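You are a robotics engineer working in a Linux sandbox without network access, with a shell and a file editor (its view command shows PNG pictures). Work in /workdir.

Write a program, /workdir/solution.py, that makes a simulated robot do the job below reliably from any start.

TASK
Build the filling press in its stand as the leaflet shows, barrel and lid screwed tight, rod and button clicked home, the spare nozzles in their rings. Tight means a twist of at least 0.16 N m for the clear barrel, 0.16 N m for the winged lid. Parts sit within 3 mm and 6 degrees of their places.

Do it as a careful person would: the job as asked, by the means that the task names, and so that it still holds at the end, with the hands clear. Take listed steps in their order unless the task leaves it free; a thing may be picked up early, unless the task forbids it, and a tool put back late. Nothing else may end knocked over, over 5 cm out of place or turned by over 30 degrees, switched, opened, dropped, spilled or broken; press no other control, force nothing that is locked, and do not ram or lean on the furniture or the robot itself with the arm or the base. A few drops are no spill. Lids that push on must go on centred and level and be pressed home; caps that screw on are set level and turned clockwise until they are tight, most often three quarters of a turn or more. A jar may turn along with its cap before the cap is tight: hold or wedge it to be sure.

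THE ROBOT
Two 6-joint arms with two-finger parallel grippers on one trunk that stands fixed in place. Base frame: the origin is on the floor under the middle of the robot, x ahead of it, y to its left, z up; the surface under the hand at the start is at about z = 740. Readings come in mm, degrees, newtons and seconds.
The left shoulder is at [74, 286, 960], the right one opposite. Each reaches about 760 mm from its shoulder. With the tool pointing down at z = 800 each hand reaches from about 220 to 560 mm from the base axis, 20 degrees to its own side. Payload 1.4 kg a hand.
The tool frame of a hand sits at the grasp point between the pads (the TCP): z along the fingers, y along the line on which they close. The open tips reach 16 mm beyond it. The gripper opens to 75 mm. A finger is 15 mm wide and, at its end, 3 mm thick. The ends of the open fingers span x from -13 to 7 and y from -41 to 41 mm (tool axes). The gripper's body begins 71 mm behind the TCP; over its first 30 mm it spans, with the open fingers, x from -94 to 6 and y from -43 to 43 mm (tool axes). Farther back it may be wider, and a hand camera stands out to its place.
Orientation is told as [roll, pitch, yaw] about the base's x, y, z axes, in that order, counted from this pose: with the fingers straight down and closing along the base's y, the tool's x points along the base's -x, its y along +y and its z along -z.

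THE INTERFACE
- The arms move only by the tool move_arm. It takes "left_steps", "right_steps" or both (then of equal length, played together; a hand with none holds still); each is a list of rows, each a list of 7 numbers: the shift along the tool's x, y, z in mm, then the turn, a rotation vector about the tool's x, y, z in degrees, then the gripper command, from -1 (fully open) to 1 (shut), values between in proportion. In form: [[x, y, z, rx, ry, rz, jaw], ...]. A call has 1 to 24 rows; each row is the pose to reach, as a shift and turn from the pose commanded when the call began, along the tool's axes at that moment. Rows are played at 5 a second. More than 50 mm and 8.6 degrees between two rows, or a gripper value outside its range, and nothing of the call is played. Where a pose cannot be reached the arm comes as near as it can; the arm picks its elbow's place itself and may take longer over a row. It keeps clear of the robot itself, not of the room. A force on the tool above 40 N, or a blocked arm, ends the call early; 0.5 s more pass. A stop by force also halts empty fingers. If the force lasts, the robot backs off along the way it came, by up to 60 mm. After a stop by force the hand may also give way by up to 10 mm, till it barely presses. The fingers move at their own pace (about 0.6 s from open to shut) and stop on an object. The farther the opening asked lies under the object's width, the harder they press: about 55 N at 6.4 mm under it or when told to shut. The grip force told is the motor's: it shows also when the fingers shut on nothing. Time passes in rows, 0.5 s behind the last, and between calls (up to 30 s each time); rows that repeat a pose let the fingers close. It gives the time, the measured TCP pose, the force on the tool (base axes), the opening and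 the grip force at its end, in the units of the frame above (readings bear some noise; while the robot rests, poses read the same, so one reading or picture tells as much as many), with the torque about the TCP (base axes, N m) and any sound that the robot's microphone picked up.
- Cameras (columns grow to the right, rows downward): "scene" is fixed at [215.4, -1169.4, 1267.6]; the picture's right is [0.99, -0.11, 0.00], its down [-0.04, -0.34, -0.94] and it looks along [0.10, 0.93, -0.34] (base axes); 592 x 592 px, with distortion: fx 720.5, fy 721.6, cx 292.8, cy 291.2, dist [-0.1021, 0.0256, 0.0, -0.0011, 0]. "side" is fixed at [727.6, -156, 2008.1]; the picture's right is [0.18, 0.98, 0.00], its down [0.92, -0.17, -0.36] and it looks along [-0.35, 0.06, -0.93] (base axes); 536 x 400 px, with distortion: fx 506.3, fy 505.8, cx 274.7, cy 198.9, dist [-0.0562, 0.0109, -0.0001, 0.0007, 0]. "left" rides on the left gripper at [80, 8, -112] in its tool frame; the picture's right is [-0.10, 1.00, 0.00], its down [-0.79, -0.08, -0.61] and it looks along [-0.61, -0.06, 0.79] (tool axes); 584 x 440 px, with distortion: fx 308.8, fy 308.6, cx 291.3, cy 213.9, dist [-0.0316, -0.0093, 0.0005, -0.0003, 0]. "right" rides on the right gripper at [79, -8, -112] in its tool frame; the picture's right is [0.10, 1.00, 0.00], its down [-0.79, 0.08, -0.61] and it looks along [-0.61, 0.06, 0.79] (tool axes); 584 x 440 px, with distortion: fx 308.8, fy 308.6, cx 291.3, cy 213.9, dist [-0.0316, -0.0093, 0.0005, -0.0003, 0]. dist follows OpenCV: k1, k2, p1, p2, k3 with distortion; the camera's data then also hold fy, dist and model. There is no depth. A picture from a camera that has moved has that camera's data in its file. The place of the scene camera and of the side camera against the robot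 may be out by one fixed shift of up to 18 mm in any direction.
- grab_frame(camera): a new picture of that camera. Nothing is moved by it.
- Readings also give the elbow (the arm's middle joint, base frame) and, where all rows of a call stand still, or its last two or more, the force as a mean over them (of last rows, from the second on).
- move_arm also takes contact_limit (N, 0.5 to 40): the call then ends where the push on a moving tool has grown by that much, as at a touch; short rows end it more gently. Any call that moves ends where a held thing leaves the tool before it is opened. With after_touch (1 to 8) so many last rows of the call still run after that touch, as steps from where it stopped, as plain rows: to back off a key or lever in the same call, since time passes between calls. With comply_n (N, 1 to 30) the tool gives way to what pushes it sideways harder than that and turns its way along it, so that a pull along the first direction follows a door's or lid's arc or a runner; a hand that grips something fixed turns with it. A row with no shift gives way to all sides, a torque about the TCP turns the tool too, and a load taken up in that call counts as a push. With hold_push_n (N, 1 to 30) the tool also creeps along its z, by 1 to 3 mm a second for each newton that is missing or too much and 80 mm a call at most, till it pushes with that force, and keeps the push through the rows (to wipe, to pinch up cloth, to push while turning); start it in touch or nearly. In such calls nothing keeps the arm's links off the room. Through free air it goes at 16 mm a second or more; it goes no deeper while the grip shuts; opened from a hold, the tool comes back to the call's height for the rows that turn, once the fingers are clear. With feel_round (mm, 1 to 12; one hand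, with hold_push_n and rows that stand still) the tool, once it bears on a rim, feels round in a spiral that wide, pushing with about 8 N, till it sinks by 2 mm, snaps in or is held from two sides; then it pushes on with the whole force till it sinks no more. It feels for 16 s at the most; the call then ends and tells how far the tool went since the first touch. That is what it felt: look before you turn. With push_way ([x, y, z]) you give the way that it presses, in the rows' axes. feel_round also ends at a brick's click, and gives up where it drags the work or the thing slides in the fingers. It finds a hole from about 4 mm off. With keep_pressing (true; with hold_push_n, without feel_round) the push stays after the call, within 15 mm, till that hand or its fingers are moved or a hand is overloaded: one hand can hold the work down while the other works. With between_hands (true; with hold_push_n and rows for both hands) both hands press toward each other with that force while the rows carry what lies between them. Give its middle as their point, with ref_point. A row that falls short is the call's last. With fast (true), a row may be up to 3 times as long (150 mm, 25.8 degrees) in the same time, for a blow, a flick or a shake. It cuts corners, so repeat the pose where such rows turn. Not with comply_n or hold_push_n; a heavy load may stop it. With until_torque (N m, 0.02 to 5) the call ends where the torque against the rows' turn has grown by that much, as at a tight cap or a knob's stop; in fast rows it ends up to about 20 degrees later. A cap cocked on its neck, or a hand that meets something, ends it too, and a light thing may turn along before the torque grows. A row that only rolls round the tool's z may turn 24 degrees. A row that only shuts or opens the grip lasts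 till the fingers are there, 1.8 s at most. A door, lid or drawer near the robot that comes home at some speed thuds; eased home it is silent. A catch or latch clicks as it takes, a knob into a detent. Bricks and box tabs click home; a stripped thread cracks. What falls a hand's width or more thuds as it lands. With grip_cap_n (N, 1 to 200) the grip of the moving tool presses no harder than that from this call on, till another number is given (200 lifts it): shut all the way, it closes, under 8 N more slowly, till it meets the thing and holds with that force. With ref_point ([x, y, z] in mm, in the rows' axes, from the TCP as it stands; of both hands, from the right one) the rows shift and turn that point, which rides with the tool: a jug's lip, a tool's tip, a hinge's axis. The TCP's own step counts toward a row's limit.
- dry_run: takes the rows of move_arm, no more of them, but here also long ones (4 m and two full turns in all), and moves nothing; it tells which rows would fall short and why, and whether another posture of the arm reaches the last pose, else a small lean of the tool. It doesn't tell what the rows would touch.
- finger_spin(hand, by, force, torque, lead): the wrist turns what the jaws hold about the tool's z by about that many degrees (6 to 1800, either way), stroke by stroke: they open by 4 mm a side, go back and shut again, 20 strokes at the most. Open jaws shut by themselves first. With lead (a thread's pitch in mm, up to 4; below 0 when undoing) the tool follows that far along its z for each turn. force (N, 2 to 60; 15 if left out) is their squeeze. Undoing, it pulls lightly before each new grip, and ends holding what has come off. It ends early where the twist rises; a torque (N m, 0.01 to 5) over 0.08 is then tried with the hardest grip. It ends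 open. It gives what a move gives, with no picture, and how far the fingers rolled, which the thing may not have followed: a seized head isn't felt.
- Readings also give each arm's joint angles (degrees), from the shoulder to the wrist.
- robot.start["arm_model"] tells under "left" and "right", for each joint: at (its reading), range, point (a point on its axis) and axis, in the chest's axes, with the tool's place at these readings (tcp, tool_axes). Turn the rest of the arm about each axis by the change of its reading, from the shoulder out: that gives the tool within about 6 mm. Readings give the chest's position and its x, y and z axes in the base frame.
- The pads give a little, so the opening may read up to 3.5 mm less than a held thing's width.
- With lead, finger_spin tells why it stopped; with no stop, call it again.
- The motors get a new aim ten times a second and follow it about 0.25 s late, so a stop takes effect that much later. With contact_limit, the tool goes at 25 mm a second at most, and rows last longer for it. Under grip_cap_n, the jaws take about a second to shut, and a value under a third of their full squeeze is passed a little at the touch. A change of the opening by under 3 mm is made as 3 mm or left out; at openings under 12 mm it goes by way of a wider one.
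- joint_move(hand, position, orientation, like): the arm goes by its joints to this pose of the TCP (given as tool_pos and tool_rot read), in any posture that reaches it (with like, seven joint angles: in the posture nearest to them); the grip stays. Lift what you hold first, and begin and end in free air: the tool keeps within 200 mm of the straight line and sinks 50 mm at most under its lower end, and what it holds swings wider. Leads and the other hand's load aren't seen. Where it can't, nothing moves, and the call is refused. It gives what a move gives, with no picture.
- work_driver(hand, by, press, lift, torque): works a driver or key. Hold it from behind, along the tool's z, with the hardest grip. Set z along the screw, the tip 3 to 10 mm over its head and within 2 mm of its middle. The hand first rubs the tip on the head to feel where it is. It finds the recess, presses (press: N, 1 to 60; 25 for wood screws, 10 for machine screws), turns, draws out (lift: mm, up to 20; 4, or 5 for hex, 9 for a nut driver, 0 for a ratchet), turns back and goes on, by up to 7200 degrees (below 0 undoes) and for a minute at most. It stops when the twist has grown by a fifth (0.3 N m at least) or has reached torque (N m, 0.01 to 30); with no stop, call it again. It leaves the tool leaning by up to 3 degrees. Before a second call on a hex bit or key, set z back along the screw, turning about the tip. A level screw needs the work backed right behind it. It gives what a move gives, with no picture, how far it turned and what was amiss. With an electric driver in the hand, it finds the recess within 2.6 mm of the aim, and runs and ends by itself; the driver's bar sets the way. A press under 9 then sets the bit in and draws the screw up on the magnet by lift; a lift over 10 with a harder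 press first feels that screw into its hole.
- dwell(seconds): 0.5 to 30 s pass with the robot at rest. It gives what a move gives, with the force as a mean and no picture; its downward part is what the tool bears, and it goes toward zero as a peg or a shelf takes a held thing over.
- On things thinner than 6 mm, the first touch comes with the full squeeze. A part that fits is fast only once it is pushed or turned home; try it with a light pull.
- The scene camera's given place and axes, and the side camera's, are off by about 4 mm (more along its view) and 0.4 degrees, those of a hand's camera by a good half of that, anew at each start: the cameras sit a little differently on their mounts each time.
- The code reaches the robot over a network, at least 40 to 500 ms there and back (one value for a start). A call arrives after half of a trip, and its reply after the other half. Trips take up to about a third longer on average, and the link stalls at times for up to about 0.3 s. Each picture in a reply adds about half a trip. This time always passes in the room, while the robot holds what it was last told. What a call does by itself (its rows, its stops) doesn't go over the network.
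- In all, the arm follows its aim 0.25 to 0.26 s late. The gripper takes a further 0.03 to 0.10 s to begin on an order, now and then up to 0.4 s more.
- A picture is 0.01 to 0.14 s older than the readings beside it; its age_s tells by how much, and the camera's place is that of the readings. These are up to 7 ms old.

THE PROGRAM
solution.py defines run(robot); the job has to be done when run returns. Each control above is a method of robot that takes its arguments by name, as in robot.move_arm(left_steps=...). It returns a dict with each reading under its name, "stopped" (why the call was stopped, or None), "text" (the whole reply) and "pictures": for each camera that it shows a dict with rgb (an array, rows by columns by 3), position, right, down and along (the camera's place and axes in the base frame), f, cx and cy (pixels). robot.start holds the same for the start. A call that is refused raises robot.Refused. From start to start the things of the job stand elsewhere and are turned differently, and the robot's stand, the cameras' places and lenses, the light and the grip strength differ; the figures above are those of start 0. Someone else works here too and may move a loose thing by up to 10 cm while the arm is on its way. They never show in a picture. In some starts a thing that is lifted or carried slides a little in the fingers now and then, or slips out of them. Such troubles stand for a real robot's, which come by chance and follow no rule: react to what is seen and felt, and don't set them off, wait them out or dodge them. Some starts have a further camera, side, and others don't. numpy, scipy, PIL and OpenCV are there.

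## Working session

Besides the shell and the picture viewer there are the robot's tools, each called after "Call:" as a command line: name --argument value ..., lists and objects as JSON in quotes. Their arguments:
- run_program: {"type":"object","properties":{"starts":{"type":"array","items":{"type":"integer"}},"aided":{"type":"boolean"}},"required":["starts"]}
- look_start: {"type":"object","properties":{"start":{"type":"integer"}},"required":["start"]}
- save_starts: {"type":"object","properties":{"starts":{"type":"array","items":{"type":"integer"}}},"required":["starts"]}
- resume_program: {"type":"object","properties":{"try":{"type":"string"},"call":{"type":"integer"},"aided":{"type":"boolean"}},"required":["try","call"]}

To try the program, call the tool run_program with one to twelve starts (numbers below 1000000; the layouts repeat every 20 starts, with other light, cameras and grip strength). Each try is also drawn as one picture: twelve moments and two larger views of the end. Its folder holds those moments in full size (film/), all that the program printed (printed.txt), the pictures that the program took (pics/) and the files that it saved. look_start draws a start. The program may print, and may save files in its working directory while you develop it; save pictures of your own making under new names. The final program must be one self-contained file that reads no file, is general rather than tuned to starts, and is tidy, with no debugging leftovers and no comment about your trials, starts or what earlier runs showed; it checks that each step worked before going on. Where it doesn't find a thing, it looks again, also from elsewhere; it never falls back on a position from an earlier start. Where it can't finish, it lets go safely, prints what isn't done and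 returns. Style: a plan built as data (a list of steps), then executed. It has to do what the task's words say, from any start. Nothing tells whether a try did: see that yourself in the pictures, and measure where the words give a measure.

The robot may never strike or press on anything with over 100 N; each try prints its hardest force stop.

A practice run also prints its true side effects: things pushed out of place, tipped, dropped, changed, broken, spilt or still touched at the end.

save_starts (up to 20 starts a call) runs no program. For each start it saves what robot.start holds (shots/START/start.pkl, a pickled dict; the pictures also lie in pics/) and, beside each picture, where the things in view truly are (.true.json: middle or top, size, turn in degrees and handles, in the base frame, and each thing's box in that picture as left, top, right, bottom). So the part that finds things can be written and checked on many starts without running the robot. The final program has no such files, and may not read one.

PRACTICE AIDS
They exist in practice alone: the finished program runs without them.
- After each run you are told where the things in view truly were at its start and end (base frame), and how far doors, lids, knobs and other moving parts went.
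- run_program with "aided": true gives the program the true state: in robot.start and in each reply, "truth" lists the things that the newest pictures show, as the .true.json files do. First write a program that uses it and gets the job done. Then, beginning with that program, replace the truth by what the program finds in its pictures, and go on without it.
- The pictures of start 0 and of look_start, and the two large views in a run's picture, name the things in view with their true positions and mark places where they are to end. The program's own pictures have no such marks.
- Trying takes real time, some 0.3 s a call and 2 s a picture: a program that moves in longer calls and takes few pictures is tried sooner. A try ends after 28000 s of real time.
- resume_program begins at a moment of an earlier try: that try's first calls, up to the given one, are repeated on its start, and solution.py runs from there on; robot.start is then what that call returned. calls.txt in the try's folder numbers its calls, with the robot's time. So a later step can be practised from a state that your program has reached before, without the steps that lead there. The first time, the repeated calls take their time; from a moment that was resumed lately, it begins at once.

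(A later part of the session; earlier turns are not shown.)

```bash
cd /workdir && cat src/c_views.py src/h_find.py src/d_parts.py
```

```text
# ---------------------------------------------------------------- pictures and fitting shapes to them

class View:
    """A hand camera's picture with the readings beside it; blockers are the shapes known to stand in its way."""

    def __init__(self, picture, side, q, camera, blockers):
        self.side, self.q, self.camera, self.blockers = side, q, camera, blockers
        self.jitter = np.zeros(6)  # what the joints were off in this picture alone
        self.rgb = np.ascontiguousarray(picture["rgb"])
        self.size = np.array(self.rgb.shape[1::-1])
        self.focal = np.array([picture["f"], picture.get("fy", picture["f"])], float)
        self.middle = np.array([picture["cx"], picture["cy"]], float)
        self.lens = np.array(picture.get("dist", np.zeros(5)), float)
        self.tone = cv2.GaussianBlur(self.rgb.astype(np.float32), (0, 0), 0.7)
        gx, gy = (cv2.Sobel(self.tone, cv2.CV_32F, *d, scale=1 / 8) for d in ((1, 0), (0, 1)))
        xx, yy, xy = (gx * gx).sum(2), (gy * gy).sum(2), (gx * gy).sum(2)
        light = cv2.GaussianBlur(self.tone.mean(2), (0, 0), 4) + 60
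        self.grain = light * max(float(np.percentile(np.sqrt(xx + yy) / light, 35)), 0.003)
        self.lines = cv2.GaussianBlur(np.dstack([xx - yy, 2 * xy]) / (xx + yy + (4 * self.grain) ** 2)[..., None], (0, 0), 0.8)

    def move_to(self, camera):
        """Takes a better estimate of where the camera was."""
        self.blockers = [(shape, camera * self.camera.inverse * pose) for shape, pose in self.blockers]
        self.camera = camera

    def uncovered(self):
        """A mask of the pixels that the hand does not cover."""
        mask = np.ones(self.rgb.shape[:2], np.uint8)
        for shape, pose in self.blockers:
            for solid in shape.solids:
                cv2.fillConvexPoly(mask, cv2.convexHull(self.project(pose(solid.corners)).astype(np.int32)), 0)
        mask[int(self.size[1] * 0.7):] = 0
        return cv2.erode(mask, np.ones((13, 13)))

    def project(self, points):
        """Pixels of points in the base frame; those behind the camera land far outside the picture."""
        p = self.camera.inverse(points)
        depth = np.maximum(p[..., 2], 1e-3)
        x, y = p[..., 0] / depth, p[..., 1] / depth
        k1, k2, p1, p2, k3 = self.lens
        r2 = np.minimum(x * x + y * y, 2.0)
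        gain = 1 + r2 * (k1 + r2 * (k2 + r2 * k3))
        xc, yc = np.clip(x, -2, 2), np.clip(y, -2, 2)
        bent = np.stack([x * gain + 2 * p1 * xc * yc + p2 * (r2 + 2 * xc * xc),
                         y * gain + 2 * p2 * xc * yc + p1 * (r2 + 2 * yc * yc)], -1)
        return np.clip(bent * self.focal + self.middle, -1e4, 1e4)

    def straightened(self, pixels):
        """Pixels as the slopes of their rays in the camera's frame."""
        matrix = np.array([[self.focal[0], 0, self.middle[0]], [0, self.focal[1], self.middle[1]], [0, 0, 1]])
        return cv2.undistortPoints(np.array(pixels, float).reshape(-1, 1, 2), matrix, self.lens).reshape(-1, 2)

    def rays(self, pixels):
        slopes = self.straightened(pixels)
        return unit(np.c_[slopes, np.ones(len(slopes))]) @ self.camera.rot.T

    def shows(self, pixels, border=2):
        return ((pixels >= border) & (pixels <= self.size - 1 - border)).all(-1)

    def sample(self, image, pixels):
        """Values of the image at an array of pixels (rows by columns by 2)."""
        return cv2.remap(image, pixels.astype(np.float32), None, cv2.INTER_LINEAR, borderMode=cv2.BORDER_REPLICATE)

    def trace(self, edges, pose):
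        """Where edges lie in the picture, and their normals there."""
        pixels = self.project(pose(edges[:, :3]))
        along = unit(self.project(pose(edges[:, :3] + 0.2 * edges[:, 3:])) - pixels)
        return pixels, along[:, ::-1] * [1, -1]

    def contrast(self, pixels, normals, offsets):
        """How sharply the colour changes along each normal at each offset, in units of the grain."""
        points = pixels[:, None] + normals[:, None] * offsets[None, :, None]
        across, along = 0.75 * normals[:, None], normals[:, None, ::-1] * [1, -1]
        change = sum(self.sample(self.tone, points + across + k * along) -
                     self.sample(self.tone, points - across + k * along) for k in (-1.2, 0, 1.2))
        return np.linalg.norm(change, axis=2) / (4.5 * self.sample(self.grain, pixels[:, None]))

    def nearest_edges(self, pixels, normals, reach):
        """The offset of the likeliest edge along each normal, and a weight that is 0 where there is none."""
        offsets = np.arange(-np.ceil(reach) - 1, np.ceil(reach) + 1.01, 0.5)
        strength = self.contrast(pixels, normals, offsets)
        left, mid, right = strength[:, :-2], strength[:, 1:-1], strength[:, 2:]
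        merit = np.where((mid >= left) & (mid > right) & (mid > 1.8), mid / (mid + 6), 0)
        best = (merit * np.exp(-(offsets[1:-1] / reach) ** 2)).argmax(1)
        rows = np.arange(len(best))
        a, b, c = left[rows, best], mid[rows, best], right[rows, best]
        offset = offsets[1:-1][best] + 0.25 * np.clip((c - a) / np.maximum(2 * b - a - c, 1e-6), -1, 1)
        return offset, np.minimum(merit[rows, best] * 2, 1)


@dataclass
class Fit:
    pose: Pose
    match: float = 0.0       # share of the visible edges that were found in the pictures
    count: int = 0           # number of visible edge points
    information: np.ndarray = None  # inverse covariance of the pose, from the pictures alone


def shown_edges(shape, pose, view, blockers=()):
    edges = shape.visible_edges(pose, view.camera.pos, [*(b for b in view.blockers if b[0] is not shape), *blockers])
    return edges[view.shows(view.project(pose(edges[:, :3])), 3)]


def shift_scores(shape, pose, view, shifts, blockers=(), most=200):
    """For each shift of the shape, how well its edges line up with those of the picture (up to 1)."""
    edges = shown_edges(shape, pose, view, blockers)
    if len(edges) < 8:
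        return np.zeros(len(shifts))
    edges = edges[np.linspace(0, len(edges) - 1, min(most, len(edges))).astype(int)]
    nx, ny = view.trace(edges, pose)[1].T
    lines = view.sample(view.lines, view.project(pose(edges[:, :3]) + shifts[:, None]))
    return (lines[..., 0] * (nx * nx - ny * ny) + lines[..., 1] * 2 * nx * ny).mean(1)


def grid(radius, step):
    """Points of a level square grid within the radius."""
    steps = np.arange(-np.floor(radius / step), np.floor(radius / step) + 1) * step
    points = np.stack(np.meshgrid(steps, steps, [0]), -1).reshape(-1, 3)
    return points[np.linalg.norm(points, axis=1) <= radius + step / 2]


def fit_shape(shape, pose, views, leeway, axes=np.eye(3), blockers=(), reach=4.0):
    """Moves the shape onto the edges in the views.

    leeway tells how far it may lie from the pose along and about the given axes.
    """
    prior, frame = pose, block_diag(axes, axes)
    stiffness = frame @ np.diag(1 / np.square(leeway)) @ frame.T
    fit, shown = Fit(pose), []
    for k, radius in enumerate(np.r_[np.geomspace(reach, 1.5, 5), 1.5, 1.5]):
        if k in (0, 3):
            shown = [(view, shown_edges(shape, pose, view, blockers)) for view in views]
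            shown = [(view, edges) for view, edges in shown if len(edges) >= 8]
        if not shown:
            return Fit(pose)
        normal, slope, found = stiffness.copy(), stiffness @ pose.step_to(prior), []
        for view, edges in shown:
            pixels, normals = view.trace(edges, pose)
            offset, weight = view.nearest_edges(pixels, normals, radius)
            found.append((weight > 0) & (abs(offset) < 1.0))
            points = pose(edges[:, :3])
            pull = np.stack([((view.project(points + 0.1 * axis) - pixels) * normals).sum(1) * 10 for axis in (X, Y, Z)], 1)
            rows = np.c_[pull, np.radians(np.cross(points - pose.pos, pull))]
            weight = weight / (1 + (offset / (0.4 * radius)) ** 2) / max(1.0, len(edges) / 200)
            normal += rows.T @ (rows * weight[:, None])
            slope += rows.T @ (offset * weight)
        pose = pose.moved(np.linalg.solve(normal, slope))
        found = np.concatenate(found)
        fit = Fit(pose, float(found.mean()), len(found), normal - stiffness)
    return fit


def search_shape(shape, poses, view, leeway, axes=np.eye(3), blockers=()):
    """Slides each of the poses across the picture by up to three times the leeway, and fits the one that lines up best."""
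    spread = axes @ np.diag(np.square(leeway[:3])) @ axes.T
    sight = poses[0](shape.centre) - view.camera.pos
    across = np.linalg.svd(sight[None])[2][1:]
    slides = grid(3 * max(leeway[:3]), 1.2 * length(sight) / view.focal[0])[:, :2]
    shifts = slides @ np.linalg.solve(across @ spread @ across.T, across @ spread)
    unlikely = (shifts @ np.linalg.inv(spread) * shifts).sum(1) / 9
    shifts, unlikely = shifts[unlikely <= 1], unlikely[unlikely <= 1]
    best, score = poses[0], -np.inf
    for pose in poses:
        scores = shift_scores(shape, pose, view, shifts, blockers) - 0.06 * unlikely
        if scores.max() > score:
            best, score = pose.shifted(shifts[scores.argmax()]), scores.max()
    return fit_shape(shape, best, [view], leeway, axes, blockers, reach=2.5)


# ---------------------------------------------------------------- finding things on the table

class EdgeMap:
    """The edges of several views, laid on level planes over the table. A level edge shows sharply on the plane at its height."""
    CORNER, CELL, CELLS = np.array([140.0, -440.0, TABLE]), 2.0, (360, 480)
    LOWEST, LAYER, LAYERS = -18.0, 3.0, 45
    COARSE = 8

    def __init__(self, views):
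        rows, columns = (np.arange(n // self.COARSE) * self.COARSE + (self.COARSE - 1) / 2 for n in self.CELLS)
        plane = self.CORNER + self.CELL * (rows[:, None, None] * X + columns[:, None] * Y)
        images = [self.level_edges(view) for view in views]
        self.spectra = np.zeros((self.LAYERS, *self.CELLS), np.complex64)
        for k in range(self.LAYERS):
            total = np.zeros((*self.CELLS, 3), np.float32)
            for view, image in zip(views, images):
                nearness = np.clip((620 - np.linalg.norm(plane - view.camera.pos, axis=2)) / 200, 0, 1)
                coarse = np.dstack([view.project(plane + Z * (self.LOWEST + k * self.LAYER)), nearness]).astype(np.float32)
                fine = cv2.resize(coarse, self.CELLS[::-1])
                total += cv2.remap(image, np.ascontiguousarray(fine[..., :2]), None, cv2.INTER_LINEAR) * fine[..., 2:]
            self.spectra[k] = fft2((total[..., 0] + 1j * total[..., 1]) / (total[..., 2] + 0.5))

    @staticmethod
    def level_edges(view):
        """For each pixel the twofold heading that its edge would have if it were level, and whether the pixel counts."""
        lines = cv2.GaussianBlur(view.lines, (0, 0), 0.8)
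        strength, angle = np.hypot(lines[..., 0], lines[..., 1]), np.arctan2(lines[..., 1], lines[..., 0]) / 2
        x, y = np.meshgrid(*((np.arange(n) - c) / f for n, c, f in zip(view.size, view.middle, view.focal)))
        normals = np.dstack([np.cos(angle), np.sin(angle), -x * np.cos(angle) - y * np.sin(angle)]) @ view.camera.rot.T
        heading = 2 * np.arctan2(normals[..., 1], normals[..., 0])
        image = np.dstack([strength * np.cos(heading), strength * np.sin(heading), np.ones_like(x)])
        return (image * view.uncovered()[..., None]).astype(np.float32)

    def scores(self, shape, pose, lifts):
        """How well the shape's upper edges fit when it is moved to each cell, and lifted by each number of layers."""
        edges = shape.visible_edges(pose, Z * 5000)
        points, ways = pose(edges[:, :3]), edges[:, 3:] @ pose.rot.T
        level = abs(ways[:, 2]) < 0.6
        points, marks = points[level], -np.exp(2j * np.arctan2(ways[level, 1], ways[level, 0])) / level.sum()
        layers = np.round((points[:, 2] - TABLE - self.LOWEST) / self.LAYER).astype(int)
        cells = np.round(points[:, :2] / self.CELL).astype(int)
        total = np.zeros((len(lifts), *self.CELLS), np.complex64)
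        for layer in np.unique(layers[layers + max(lifts) < self.LAYERS]):
            pattern = np.zeros(self.CELLS, np.complex64)
            np.add.at(pattern, tuple(cells[layers == layer].T), marks[layers == layer])
            total += self.spectra[layer + np.array(lifts)] * fft2(pattern).conj()
        return ifft2(total).real

    def candidates(self, shape, poses, count, lifts):
        """The best places for a shape that rests in one of the poses, which are given over the origin."""
        best, which = np.full(self.CELLS, -1, np.float32), np.zeros(self.CELLS, int)
        for k, pose in enumerate(poses):
            for j, scores in enumerate(self.scores(shape, pose, lifts)):
                which[scores > best] = k * len(lifts) + j
                best = np.maximum(best, scores)
        peaks = np.argwhere(best == cv2.dilate(best, np.ones((11, 11))))
        found = []
        for cell in peaks[np.argsort(-best[tuple(peaks.T)])[:count]]:
            k, j = divmod(which[tuple(cell)], len(lifts))
            found.append(poses[k].shifted([*(self.CORNER[:2] + cell * self.CELL), lifts[j] * self.LAYER]))
        return found


def rest_poses(thing, lean):
    period = 360 if lean % 180 else thing.period
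    count = max(1, round(period * thing.shape.radius / 280))
    return [resting(thing.shape, yaw, lean) for yaw in np.arange(count) * period / count]


def best_views(point, views, count=10):
    """The nearest of the views in which the hand leaves the point in sight."""
    def shown(view):
        return view.shows(view.project(point), 10) and not any(
            shape.hides(pose.inverse(point[None]), pose.inverse(view.camera.pos))[0] for shape, pose in view.blockers)
    return sorted(filter(shown, views), key=lambda view: length(view.camera.pos - point))[:count]


def has_colour(thing, pose, views, blockers=()):
    if not thing.colour:
        return True
    seen = []
    for view in views:
        edges = shown_edges(thing.shape, pose, view, blockers)
        if len(edges) >= 8:
            mask = np.zeros(view.rgb.shape[:2], np.uint8)
            cv2.fillConvexPoly(mask, cv2.convexHull(view.project(pose(edges[:, :3])).astype(np.int32)), 1)
            pixels = view.tone[mask > 0] + 1
            seen.append(np.median(pixels / pixels.sum(1, keepdims=True), 0))
    return bool(seen) and length(np.median(seen, 0) - thing.colour) < 0.11


def leaning_sheets(points):
    """The room behind each leaflet that the points show."""
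    high, sheets = points[points[:, 2] > TABLE + 60], []
    groups = connected_components(distance_matrix(high, high) < 70)[1] if len(high) else []
    for group in np.nonzero(np.bincount(groups) >= 20)[0]:
        x, y, z = high[groups == group].T
        rows, weight = np.c_[np.ones(len(x)), y, z], np.ones(len(x))
        for _ in range(6):
            plane = np.linalg.lstsq(rows * weight[:, None], x * weight, rcond=None)[0]
            weight = 1 / np.hypot(1, (rows @ plane - x) / 3)
        sheets.append(Hull([(plane @ [1, side, height] + depth, side, height) for depth in (-5, 250)
                            for side in (y.min() - 30, y.max() + 30) for height in (TABLE - 60, z.max() + 40)]))
    return sheets


# ---------------------------------------------------------------- the gripper

def finger_shape(sign):
    """One finger, a little oversize, with its pad at y = 0."""
    sections = [(15.5, -5.5, 0, 3.5), (-8, -22, 0, 7.5), (-55, -55, 2.5, 25), (-72, -60, 2.5, 25)]
    corners = [[(x, sign * y, z) for x in (far, 8) for y in (inner, outer)] for z, far, inner, outer in sections]
    return Shape([Hull(a + b) for a, b in zip(corners, corners[1:])])


FINGERS = {sign: finger_shape(sign) for sign in (-1, 1)}
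PALM = Shape([box((-94, 9), (-48, 48), (-100, -58))])


def gripper_shapes(tool, width):
    return [(PALM, tool)] + [(FINGERS[sign], tool * Pose(Y * sign * width / 2)) for sign in FINGERS]


# ---------------------------------------------------------------- the kit; each shape stands on z = 0

POCKET_X, POCKET_FLOOR, RING_XS = -51.0, 44.0, {"green nozzle": 8.0, "pink nozzle": 50.0}
STAND = Shape(
    [box((-89.7, 89.7), (-44.7, 44.7), (3, 17)), box((POCKET_X - 34, POCKET_X + 34), (-34, 34), (16, POCKET_FLOOR)),
     prism(hexagon(58.5, POCKET_X), 43, 50), box((-15, 73), (-20, 20), (16, POCKET_FLOOR))],
    [prism(hexagon(51.2, POCKET_X), POCKET_FLOOR, 50.01), cylinder(13.8, 17, POCKET_FLOOR + 0.01, POCKET_X),
     *[cylinder(10.2, 17, POCKET_FLOOR + 0.01, x) for x in RING_XS.values()]],
    [circle_points(17.9, POCKET_FLOOR, x) for x in RING_XS.values()])
ROD_HOLE = np.array([66.0, 0, 4])
BLOCK = Shape([box((-88, 88), (-25, 25), (0, 4)), box((-88, 88), (-20, 20), (3, 32))],
              [cylinder(7.3, 4, 32.01, ROD_HOLE[0]), *[cylinder(10, 4, 32.01, x) for x in (-66, -22, 22)]])
NOZZLE = Shape([Lathe([(0, 0), (4, 0), (10.2, 24), (13.3, 24), (13.3, 38), (8.4, 38), (8.4, 24), (0, 24)])])
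RING = Shape([prism(hexagon(50), 0, 15)], [cylinder(21, 3, 15.01), cylinder(10.3, -0.01, 3.01)])
BARREL = Shape([Tube(20.15, 17.3, 100)], clear=True)
PISTON = Shape([Lathe([(0, 0), (15.7, 0), (16.65, 1), (16.65, 10.3), (15.2, 11.5), (9, 11.5), (9, 22.7), (6.2, 22.7), (6.2, 11.5), (0, 11.5)])])
ROD = Shape([Lathe([(0, 0), (5.93, 0), (5.93, 98), (3.9, 98), (3.9, 108), (0, 108)])])
LID = Shape([Lathe([(21, 0), (24.6, 0), (24.6, 15), (11, 15), (11, 23), (6.7, 23), (6.7, 12), (21, 12)]),
             *[prism([(s * x, y) for x, w in ((22, 8), (41, 8), (44.5, 6.5), (46, 3)) for y in (-w, w)], 9.5, 15) for s in (-1, 1)]])
BUTTON = Shape([Lathe([(0, 0), (8.5, 0), (8.5, 14), (17.25, 14), (17.25, 23), (9, 24.5), (0, 25)])])


@dataclass(frozen=True)
class Hold:
    """A place on a part where the fingers can close."""
    width: float
    fingertips: float                        # the height on the part down to which they reach
    spins: tuple = tuple(range(0, 360, 15))  # the headings on the part along which the hand may lie
    effort: float = 0.0
    from_below: bool = False                 # whether the hand comes from the part's lower end
    rise: float = 0.0                        # the least way up that gets the fingers clear of the part
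    play: float = 20.0                       # how much wider than the part the fingers open at most
    loose: bool = False                      # whether the part may turn as the fingers close


@dataclass(eq=False)
class Thing:
    name: str
    shape: Shape
    colour: tuple             # its shares of red, green and blue; none if it is clear or mirrors
    leans: tuple = (0,)       # the leans of its axis at which it can rest on the table, the usual one first
    period: int = 0           # the least turn about its axis after which it looks the same; 0 if it is round
    holds: tuple = ()
    force: float = 25.0       # of the grip
    stands_well: bool = True
    lies_well: bool = False
    pose: Pose = None         # None while it is held or not found
    top_known: bool = True    # whether the pose has the right one of two like ends for its top

    @property
    def lying_lean(self):
        return next(lean for lean in self.leans if lean % 180)

    def note_found(self, pose):
        """The barrel's ends look alike: which is which stays known only if it is found as it was left."""
        if self.shape is BARREL:
            middle, former = self.shape.centre, self.pose
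            unmoved = bool(former) and length((former(middle) - pose(middle))[:2]) < 15 and abs(former.axis @ pose.axis) > 0.9
            self.top_known &= unmoved
            if self.top_known and former.axis @ pose.axis < 0:
                pose = end_for_end(self.shape, pose)
        self.pose = pose


def kit():
    wood, orange, grey = (0.43, 0.36, 0.21), (0.57, 0.29, 0.14), (0.35, 0.36, 0.29)
    nozzles = {"green": (0.24, 0.52, 0.24), "pink": (0.47, 0.26, 0.27), "yellow": (0.49, 0.42, 0.09)}
    lid_holds = (*[Hold(49.2, 3.5, (spin, spin + 180)) for spin in range(-30, 31, 15)],
                 *[Hold(22, 16.5, (spin, spin + 180), effort=4) for spin in range(0, 180, 15)])
    ring_holds = (Hold(50, 7.5, tuple(range(30, 360, 60))), Hold(57.5, 7.5, (0, 180), effort=6))
    barrel_middle = Hold(40.8, 50, effort=0.3, rise=60)
    barrel_holds = (Hold(40.8, 70), barrel_middle, Hold(40.8, 30, from_below=True), replace(barrel_middle, from_below=True))
    nozzle_holds = (Hold(26.6, 26.5), Hold(26.6, 34.5, from_below=True))
    things = [Thing("stand", STAND, wood, period=360),
              Thing("block", BLOCK, wood, period=180),
              Thing("ring", RING, orange, (0, 180, 90), 60, ring_holds, 35),
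              Thing("lid", LID, orange, (0, 180), 180, lid_holds, 200),
              Thing("button", BUTTON, orange, (0, 180, 59), 0, (Hold(34, 12),), 200),
              Thing("piston", PISTON, grey, (0, 180, 123), 0, (Hold(18, 14, play=11),)),
              Thing("barrel", BARREL, (), (90, 0), 0, barrel_holds, 35, lies_well=True),
              *[Thing(f"{name} nozzle", NOZZLE, colour, (0, 69, 180), 0, nozzle_holds, stands_well=False, lies_well=True)
                for name, colour in nozzles.items()],
              Thing("rod", ROD, (), (90, 0), 0, (Hold(12, 80),), 200, stands_well=False, lies_well=True)]
    return {thing.name: thing for thing in things}
```

```bash
cd /workdir && cat src/f_arm.py x_job.py x_resume.py lg.sh mk.sh ed.py t21.py
```

```text
# ---------------------------------------------------------------- moving an arm

OPEN = 75.0
PARKED = {side: inverse(side, Pose([270, 450 * s, 1000], tool_axes(0, 0))) for side, s in SIDES.items()}


class Trouble(Exception):
    """A step did not go as it should."""


class Arm:
    """One arm. Its aims are joint angles in the terms of its readings; its poses are the true ones."""
    LEAD = np.array([0.1, 0.45, 0.35, 0.2, 0.2, 0.2])  # how far friction keeps a moving joint behind its aim
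    FRICTION = np.array([0.15, 0.45, 0.55, 0.3, 0.2, 0.25])  # the spread of that lag at rest
    ROW_TURN, ROWS = 6.0, 24

    def __init__(self, robot, side, calibration):
        self.robot, self.side, self.calibration = robot, side, calibration
        self.opening, self.load, self.heard = OPEN, None, ""
        self.note(robot.start)
        self.aim = self.q

    def note(self, reply):
        self.q = inverse(self.side, read_pose(reply, self.side))
        self.width = reply[f"{self.side}_grip_width"]
        self.heard += str(reply.get("heard") or "")
        self.reply = reply

    @property
    def tool(self):
        return self.calibration.tool(self.side, self.q)

    @property
    def parked(self):
        return length(self.q - PARKED[self.side]) < 5

    @property
    def holding(self):
        if self.load is None or self.load.hold.loose:
            return self.load is not None and self.width > 5
        return abs(self.width - self.load.hold.width + 1) < 4

    @property
    def clicked(self):
        return "snap" in self.heard or "click" in self.heard

    def reading_for(self, tool):
        return self.calibration.reading_for(self.side, tool)

    def take_aim(self):
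        """Makes the robot's commanded pose known again; the hand must be in free air."""
        tool = forward(self.side, self.aim)
        turn = Rotation.from_matrix(tool.rot @ TOOL_DOWN).as_euler("xyz", degrees=True)
        self.note(self.robot.joint_move(hand=self.side, position=tool.pos.tolist(), orientation=turn.tolist(),
                                        like=np.insert(self.aim, 2, 0).tolist()))

    def between(self, first, last, pace):
        """Joint angles on the way from first to last, at most pace mm of the tool's way apart; less with the elbow nearly straight."""
        pace = min(pace, max(min(first[2], last[2]) - 10, 12))
        tools = [forward(self.side, q) for q in np.linspace(first, last, 5)]
        steps = np.array([a.step_to(b) for a, b in zip(tools, tools[1:])]).reshape(-1, 2, 3)
        count = int(np.ceil(4 * (np.linalg.norm(steps, axis=2) / [pace, self.ROW_TURN]).max()))
        return list(np.linspace(first, last, max(count, 1) + 1)[1:])

    def rows(self, aims, opening):
        steps = [forward(self.side, self.aim).inverse * forward(self.side, q) for q in aims]
        rows = [[*step.pos, *rotation_vector(step.rot), 1 - 2 * opening / OPEN] for step in steps]
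        return {f"{self.side}_steps": np.array(rows).tolist()}

    def play(self, aims, pace=35.0, **options):
        aims = [q for first, last in zip([self.aim, *aims], aims) for q in self.between(first, last, pace)]
        for part in np.array_split(aims, np.ceil(len(aims) / self.ROWS)):
            reply = self.robot.move_arm(**self.rows(part, self.opening), **options)
            self.note(reply)
            fault = reply["stopped"] or ("out of reach" in reply["text"] and "out of reach")
            self.aim = self.q if fault else part[-1]
            if fault:
                raise Trouble(f"the {self.side} arm did not get there: {fault}")

    def may_descend(self, tool, rise, opening):
        """Whether the robot would let the hand come down to this pose: it keeps clear of its own body."""
        aims = [*np.linspace(self.aim, self.reading_for(tool.shifted(Z * rise)), 8)[1:], self.reading_for(tool)]
        return "body" not in self.robot.dry_run(**self.rows(aims, opening))["text"]

    def move_to(self, tool, pace=12.0):
        """Goes straight to the pose, ever more slowly, aiming past it by as much as friction holds the joints back."""
        start, goal = self.tool, self.reading_for(tool)
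        step = start.step_to(tool)
        count = int(1.5 * max(length(step[:3]) / pace, length(step[3:]) / 4)) + 1
        shares = 1 - np.linspace(1, 0, count + 1)[1:] ** 1.7
        lead = self.LEAD * np.clip((goal - self.q) / 0.15, -1, 1)
        self.play([self.reading_for(start.moved(step * share)) + lead for share in shares] + [goal + lead])

    def settle_at(self, tool, tolerance=1.0):
        for share in (1, 1, 1.5, 2.5, 2.5):
            self.move_to(tool)
            if length(self.tool.pos - tool.pos) < tolerance * share:
                break

    def torque_map(self, q, point):
        """The matrix that gives the joint torques for a force at the point and a torque."""
        _, points, axes = arm_chain(self.side, q + self.calibration.joint_error(self.side, q))
        return np.c_[np.cross(axes, point - points) / 1000, axes]

    def pressing_aim(self, tool, point, force):
        """The aim at which the soft joints make the tool, held at this pose, exert the force at the point."""
        q = self.reading_for(tool)
        return q + (1 / JOINT_STIFFNESS + self.calibration.sag(self.side)) * (self.torque_map(q, point)[:, :3] @ force)

    def exerted(self, point, expected=np.zeros(3)):
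        """The likeliest force at the point, and torque about it, that explain the joints' lag behind their aims."""
        torques = self.torque_map(self.q, point)
        expected, spread = np.r_[expected, 0, 0, 0], np.diag(np.square([2, 2, 3, 0.15, 0.15, 1]))
        friction = np.diag(np.square(self.FRICTION * JOINT_STIFFNESS))
        surplus = JOINT_STIFFNESS * (self.aim - self.q) - torques @ expected
        return expected + spread @ torques.T @ np.linalg.solve(torques @ spread @ torques.T + friction, surplus)

    def loaded_tool(self):
        """The tool's pose while it presses on something."""
        bent = self.calibration.sag(self.side) * JOINT_STIFFNESS * (self.aim - self.q)
        return self.calibration.tool(self.side, self.q - bent)

    def open_to(self, opening):
        self.opening = min(opening, OPEN)
        for _ in range(3):
            self.play([self.aim] * 2)
            if self.width > self.opening - 4:
                break

    def grip(self, force):
        self.opening = 0.0
        for _ in range(3):
            self.play([self.q] * 3, grip_cap_n=force)
            if self.reply[f"{self.side}_grip_force"] > 12:
                break

    def look(self):
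        self.note(self.robot.dwell(seconds=0.5))
        picture = self.robot.grab_frame(camera=self.side)["pictures"][self.side]
        camera = self.calibration.camera(self.side, self.q)[0]
        held = [(self.load.thing.shape, self.tool * self.load.pose)] if self.load else []
        return View(picture, self.side, self.q, camera, gripper_shapes(self.tool, self.width) + held)


import resource, pickle, time, traceback
np.set_printoptions(linewidth=200,suppress=True,precision=2)
NAMES={'press stand':'stand','drying block':'block','nozzle ring':'ring','clear barrel':'barrel','plunger rod':'rod','winged lid':'lid','thumb button':'button','piston':'piston','green nozzle':'green nozzle','pink nozzle':'pink nozzle','yellow nozzle':'yellow nozzle'}
def tpose(t):
    P=Pose([*t['centre'][:2],t['foot_top_z'][0]],turn_z(t['yaw']))
    if t['name']=='press stand': P=P*Pose([10,0,0])
    if t['tilt']>45:
        h={'clear barrel':100}.get(t['name'],38)
        P=Pose(t['centre'],turn_z(t['yaw'])@turn_y(t['tilt']))*Pose([0,0,-h/2])
    return P
LIMIT=1300
class Spy:
    def __init__(self,robot):
        global SPY; SPY=self
        self.robot=robot; self.start=robot.start; self.Refused=robot.Refused; self.truth={}; self.calls=0; self.see(robot.start)
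    def see(self,r):
        for t in r.get('truth',[]) or []: self.truth[NAMES.get(t['name'],t['name'])]=t
    def __getattr__(self,n):
        f=getattr(self.robot,n)
        def g(**k):
            if self.calls>LIMIT: raise SystemError('too many calls')
            r=f(**k); self.calls+=1
            if n=='grab_frame': self.see(r)
            else:
                for l in r.get('text','').split('\n'):
                    if l and not l.startswith(('stops so far','left_','right_','time_s','chest','left joints','right joints')): log('   >>',l[:200])
            return r
        return g
    def tr(self,n):
        t=self.truth.get(n); return t and (t['centre'],t['foot_top_z'],t['yaw'],t['tilt'])
TR=[]
LOG=open('log.txt','w')
def packv(view): return (view.side,view.q,(view.camera.pos,view.camera.rot),[(p.pos,p.rot) for s,p in view.blockers[:3]],dict(f=view.focal[0],fy=view.focal[1],cx=view.middle[0],cy=view.middle[1],dist=view.lens),cv2.imencode('.png',view.rgb)[1])
def log(*a,view=None,items=(),survey=None):
    print(SPY.calls,*a,file=LOG,flush=True)
    snapshot()
    if a[0]=='TROUBLE':
        TR.append(str(a[1])[:30])
        if TR.count(TR[-1])>=(2 if 'nowhere' in str(a[1]) else 4): raise SystemError('same trouble again')
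    if survey is not None: pickle.dump(([packv(v) for v in survey],SPY.start if a[0]=='survey' else None,dict(SPY.truth)),open(f's{SPY.calls}.pkl','wb'))
    if view is not None:
        pickle.dump((a[:2],view.side,view.q,(view.camera.pos,view.camera.rot),[(p.pos,p.rot) for s,p in view.blockers[:3]],dict(f=view.focal[0],fy=view.focal[1],cx=view.middle[0],cy=view.middle[1],dist=view.lens),
            cv2.imencode('.png',view.rgb)[1],[([k for k,v in globals().items() if v is s][0],p.pos,p.rot) for g,gp in items for s,p in ([(m,gp*mp) for m,mp in g.members] if isinstance(g,Group) else [(g,gp)])],dict(SPY.truth)),open(f'v{SPY.calls}_{a[0].split()[-1]}_{a[1] if isinstance(a[1],str) else ""}.pkl'.replace(' ','-'),'wb'))
def report(arm, seat, tag=''):
    part = arm.loaded_tool() * arm.load.pose
    d = seat.inverse * part
    w = arm.exerted(part.pos,-Z*3)
    log(f'   {tag} at', d.pos.round(1), 'lean', rotation_vector(turn_onto(Z, d.axis))[:2].round(1), 'yaw %.1f' % wrap(d.yaw, arm.load.thing.period or 15), 'F', w[:3].round(1))
JOB=None
_init=Job.__init__
def _i(self,robot):
    global JOB; _init(self,robot); JOB=self
Job.__init__=_i
def pp(p): return p and (p.pos,p.rot)
def snapshot():
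    j=JOB
    if j is None or j.space.known_table is None: return
    pickle.dump(dict(values=j.calibration.values,mounts={s:pp(m) for s,m in j.calibration.mounts.items()},poses={n:pp(t.pose) for n,t in j.things.items()},seated={t.name:pp(p) for t,p in j.seated.items()},brought={t.name:pp(p) for t,p in j.brought.items()},to_do=list(j.to_do),top=j.things['barrel'].top_known,
        arms={s:(a.aim,a.opening,a.load and (a.load.thing.name,tuple(vars(a.load.hold).values()),pp(a.load.pose))) for s,a in j.arms.items()},leaflets=[h.corners for h in j.space.leaflets],table=j.space.known_table.corners[j.space.known_table.hull.vertices],truth=SPY.truth),open(f'st{SPY.calls}.pkl','wb'))
_run=run
def run(robot):
    t0=time.time()
    try: _run(Spy(robot))
    except Exception as e: log(traceback.format_exc()); print('CRASH',repr(e))
    print('calls',SPY.calls,'real',round(time.time()-t0),'cpu',round(time.process_time()),'MB',resource.getrusage(0).ru_maxrss//1000)
import glob,os
def restore(robot,run,call,rebuild=False):
    """Job as it was in runs/<run> after that call"""
    d='/workdir/runs/'+run; V,start,T=pickle.load(open(sorted(glob.glob(d+'/s[0-9]*.pkl'),key=lambda f:int(os.path.basename(f)[1:-4]))[0] if not os.path.exists(d+'/origin') else open(d+'/origin').read(),'rb'))
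    open('origin','w').write(open(d+'/origin').read() if os.path.exists(d+'/origin') else sorted(glob.glob(d+'/s[0-9]*.pkl'),key=lambda f:int(os.path.basename(f)[1:-4]))[0])
    V=[View(dict(pic,rgb=cv2.imdecode(png,1)),side,q,Pose(*cam),[(s,Pose(*p)) for s,p in zip([PALM,FINGERS[-1],FINGERS[1]],bl)]) for side,q,cam,bl,pic,png in V]
    spy=Spy(robot); now=spy.start; spy.start=start; j=Job(spy); spy.calls=call; spy.truth.update(T)
    for a in j.arms.values():
        if f'{a.side}_tool_pos' in now: a.note(now)
    P=lambda p:p and Pose(*p)
    if rebuild:
        lf,ta=j.look_from,Arm.take_aim; j.look_from=lambda places:V; Arm.take_aim=lambda s:None; j.survey(); del j.look_from; Arm.take_aim=ta
        for a in j.arms.values(): a.aim=a.q
        return j
    S=pickle.load(open(f'{d}/st{call}.pkl','rb')); j.calibration.values=S['values']; j.overview=V; j.calibration.update(V); spy.truth.update(S['truth'])
    for n,p in S['poses'].items(): j.things[n].pose=P(p)
    j.seated.update({j.things[n]:P(p) for n,p in S['seated'].items()})
    j.brought.update({j.things[n]:P(p) for n,p in S['brought'].items()}); j.to_do=S['to_do']; j.things['barrel'].top_known=S['top']
    for s,(aim,op,load) in S['arms'].items():
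        a=j.arms[s]; a.aim,a.opening=aim,op
        if f'{s}_tool_pos' not in now: a.note(spy.dwell(seconds=0.5))
        if load: t=j.things[load[0]]; a.load=Load(t,t.holds[load[1]] if isinstance(load[1],int) else Hold(*load[1]),P(load[2]),P(load[2]))
    j.space.leaflets=[Hull(c) for c in S['leaflets']]; j.space.known_table=Hull(S['table']); j.space.note_table()
    return j
def go_on(j,n=99):
    try:
        j.to_do=j.to_do[:n]; j.work(); j.stand_clear(); print('done',SPY.calls)
    except Exception as e: log(traceback.format_exc()); print('FAILED',repr(e),SPY.calls)
#!/bin/bash
# lg.sh run from to
awk -v a=$2 -v b=$3 '$1+0>=a && $1+0<=b' runs/$1/log.txt | sed -e 's/array//g' -e 's/  */ /g' -e 's/\[ /[/g' -e 's/ \]/]/g' -e 's/\.0\([],]\)/\1/g' | cut -c1-${4:-150}
#!/bin/bash
cat /workdir/src/[a-y]_*.py "$@" > /workdir/solution.py
def edit(p,*pairs):
    p='/workdir/'+p; s=open(p).read()
    for a,b in pairs:
        assert a in s,(p,a[:60]); s=s.replace(a,b)
    open(p,'w').write(s)
def between(p,a,b,new):
    p='/workdir/'+p; s=open(p).read(); i=s.index(a); j=s.index(b,i) if b else len(s); open(p,'w').write(s[:i]+new+s[j:])
from surv import *
import dev
def state(run,call=None):
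    d='runs/'+run
    if call is None: call=max(int(os.path.basename(f)[2:-4]) for f in glob.glob(d+'/st*.pkl'))
    V,start,T=pickle.load(open(sorted(glob.glob(d+'/s[0-9]*.pkl'),key=lambda f:int(os.path.basename(f)[1:-4]))[0],'rb'))
    class R: pass
    r=R(); r.start=start; dev.log=lambda *a,**k:None
    j=Job(r); S=pickle.load(open(f'{d}/st{call}.pkl','rb')); P=lambda p:p and Pose(*p)
    j.calibration.values=S['values']
    for n,p in S['poses'].items(): j.things[n].pose=P(p)
    j.seated.update({j.things[n]:P(p) for n,p in S['seated'].items()})
    j.things['barrel'].top_known=S['top']
    for s,(aim,op,load) in S['arms'].items():
        a=j.arms[s]; a.aim=a.q=aim; a.opening=a.width=op
        if load: t=j.things[load[0]]; a.load=Load(t,t.holds[load[1]] if isinstance(load[1],int) else Hold(*load[1]),P(load[2]),P(load[2])); a.width=a.load.hold.width
    j.space.leaflets=[Hull(c) for c in S['leaflets']]; j.space.known_table=Hull(S['table']); j.space.note_table()
    return j
def why(j,name):
    t=j.things[name]; site=Site(t.pose); print(name,t.pose(t.shape.centre),round(angle_between(t.pose.axis,Z)))
    for arm in j.arms.values():
      for hold in t.holds:
        spins=hold.spins if abs(site.pose.axis[2])>0.9 else (0,180)
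        tools=site.pose*grasp_poses(hold,spins)
        for spare in (True,False):
            r=np.maximum(reach_effort(arm,tools,spare),reach_effort(arm,tools.shifted(Z*50),spare)); ok=np.isfinite(r)
            if ok.any():
                for play in (20,10):
                    gap=clearance(Pose(tools.pos[ok],tools.rot[ok]),hand_balls(hold.width+play),j.space.obstacles(arm,(t,)),True)
                    k=np.nonzero(ok)[0][gap.argmax()]
                    print(' ',arm.side,hold.fingertips,'spare',spare,'play',play,'reach',ok.sum(),'best gap %.1f'%gap.max(),'tilt',TILTS[k//len(spins)],'spin',spins[k%len(spins)])
if __name__=='__main__':
    j=state(sys.argv[1])
    for n in sys.argv[2:]: why(j,n.replace('_',' '))
```

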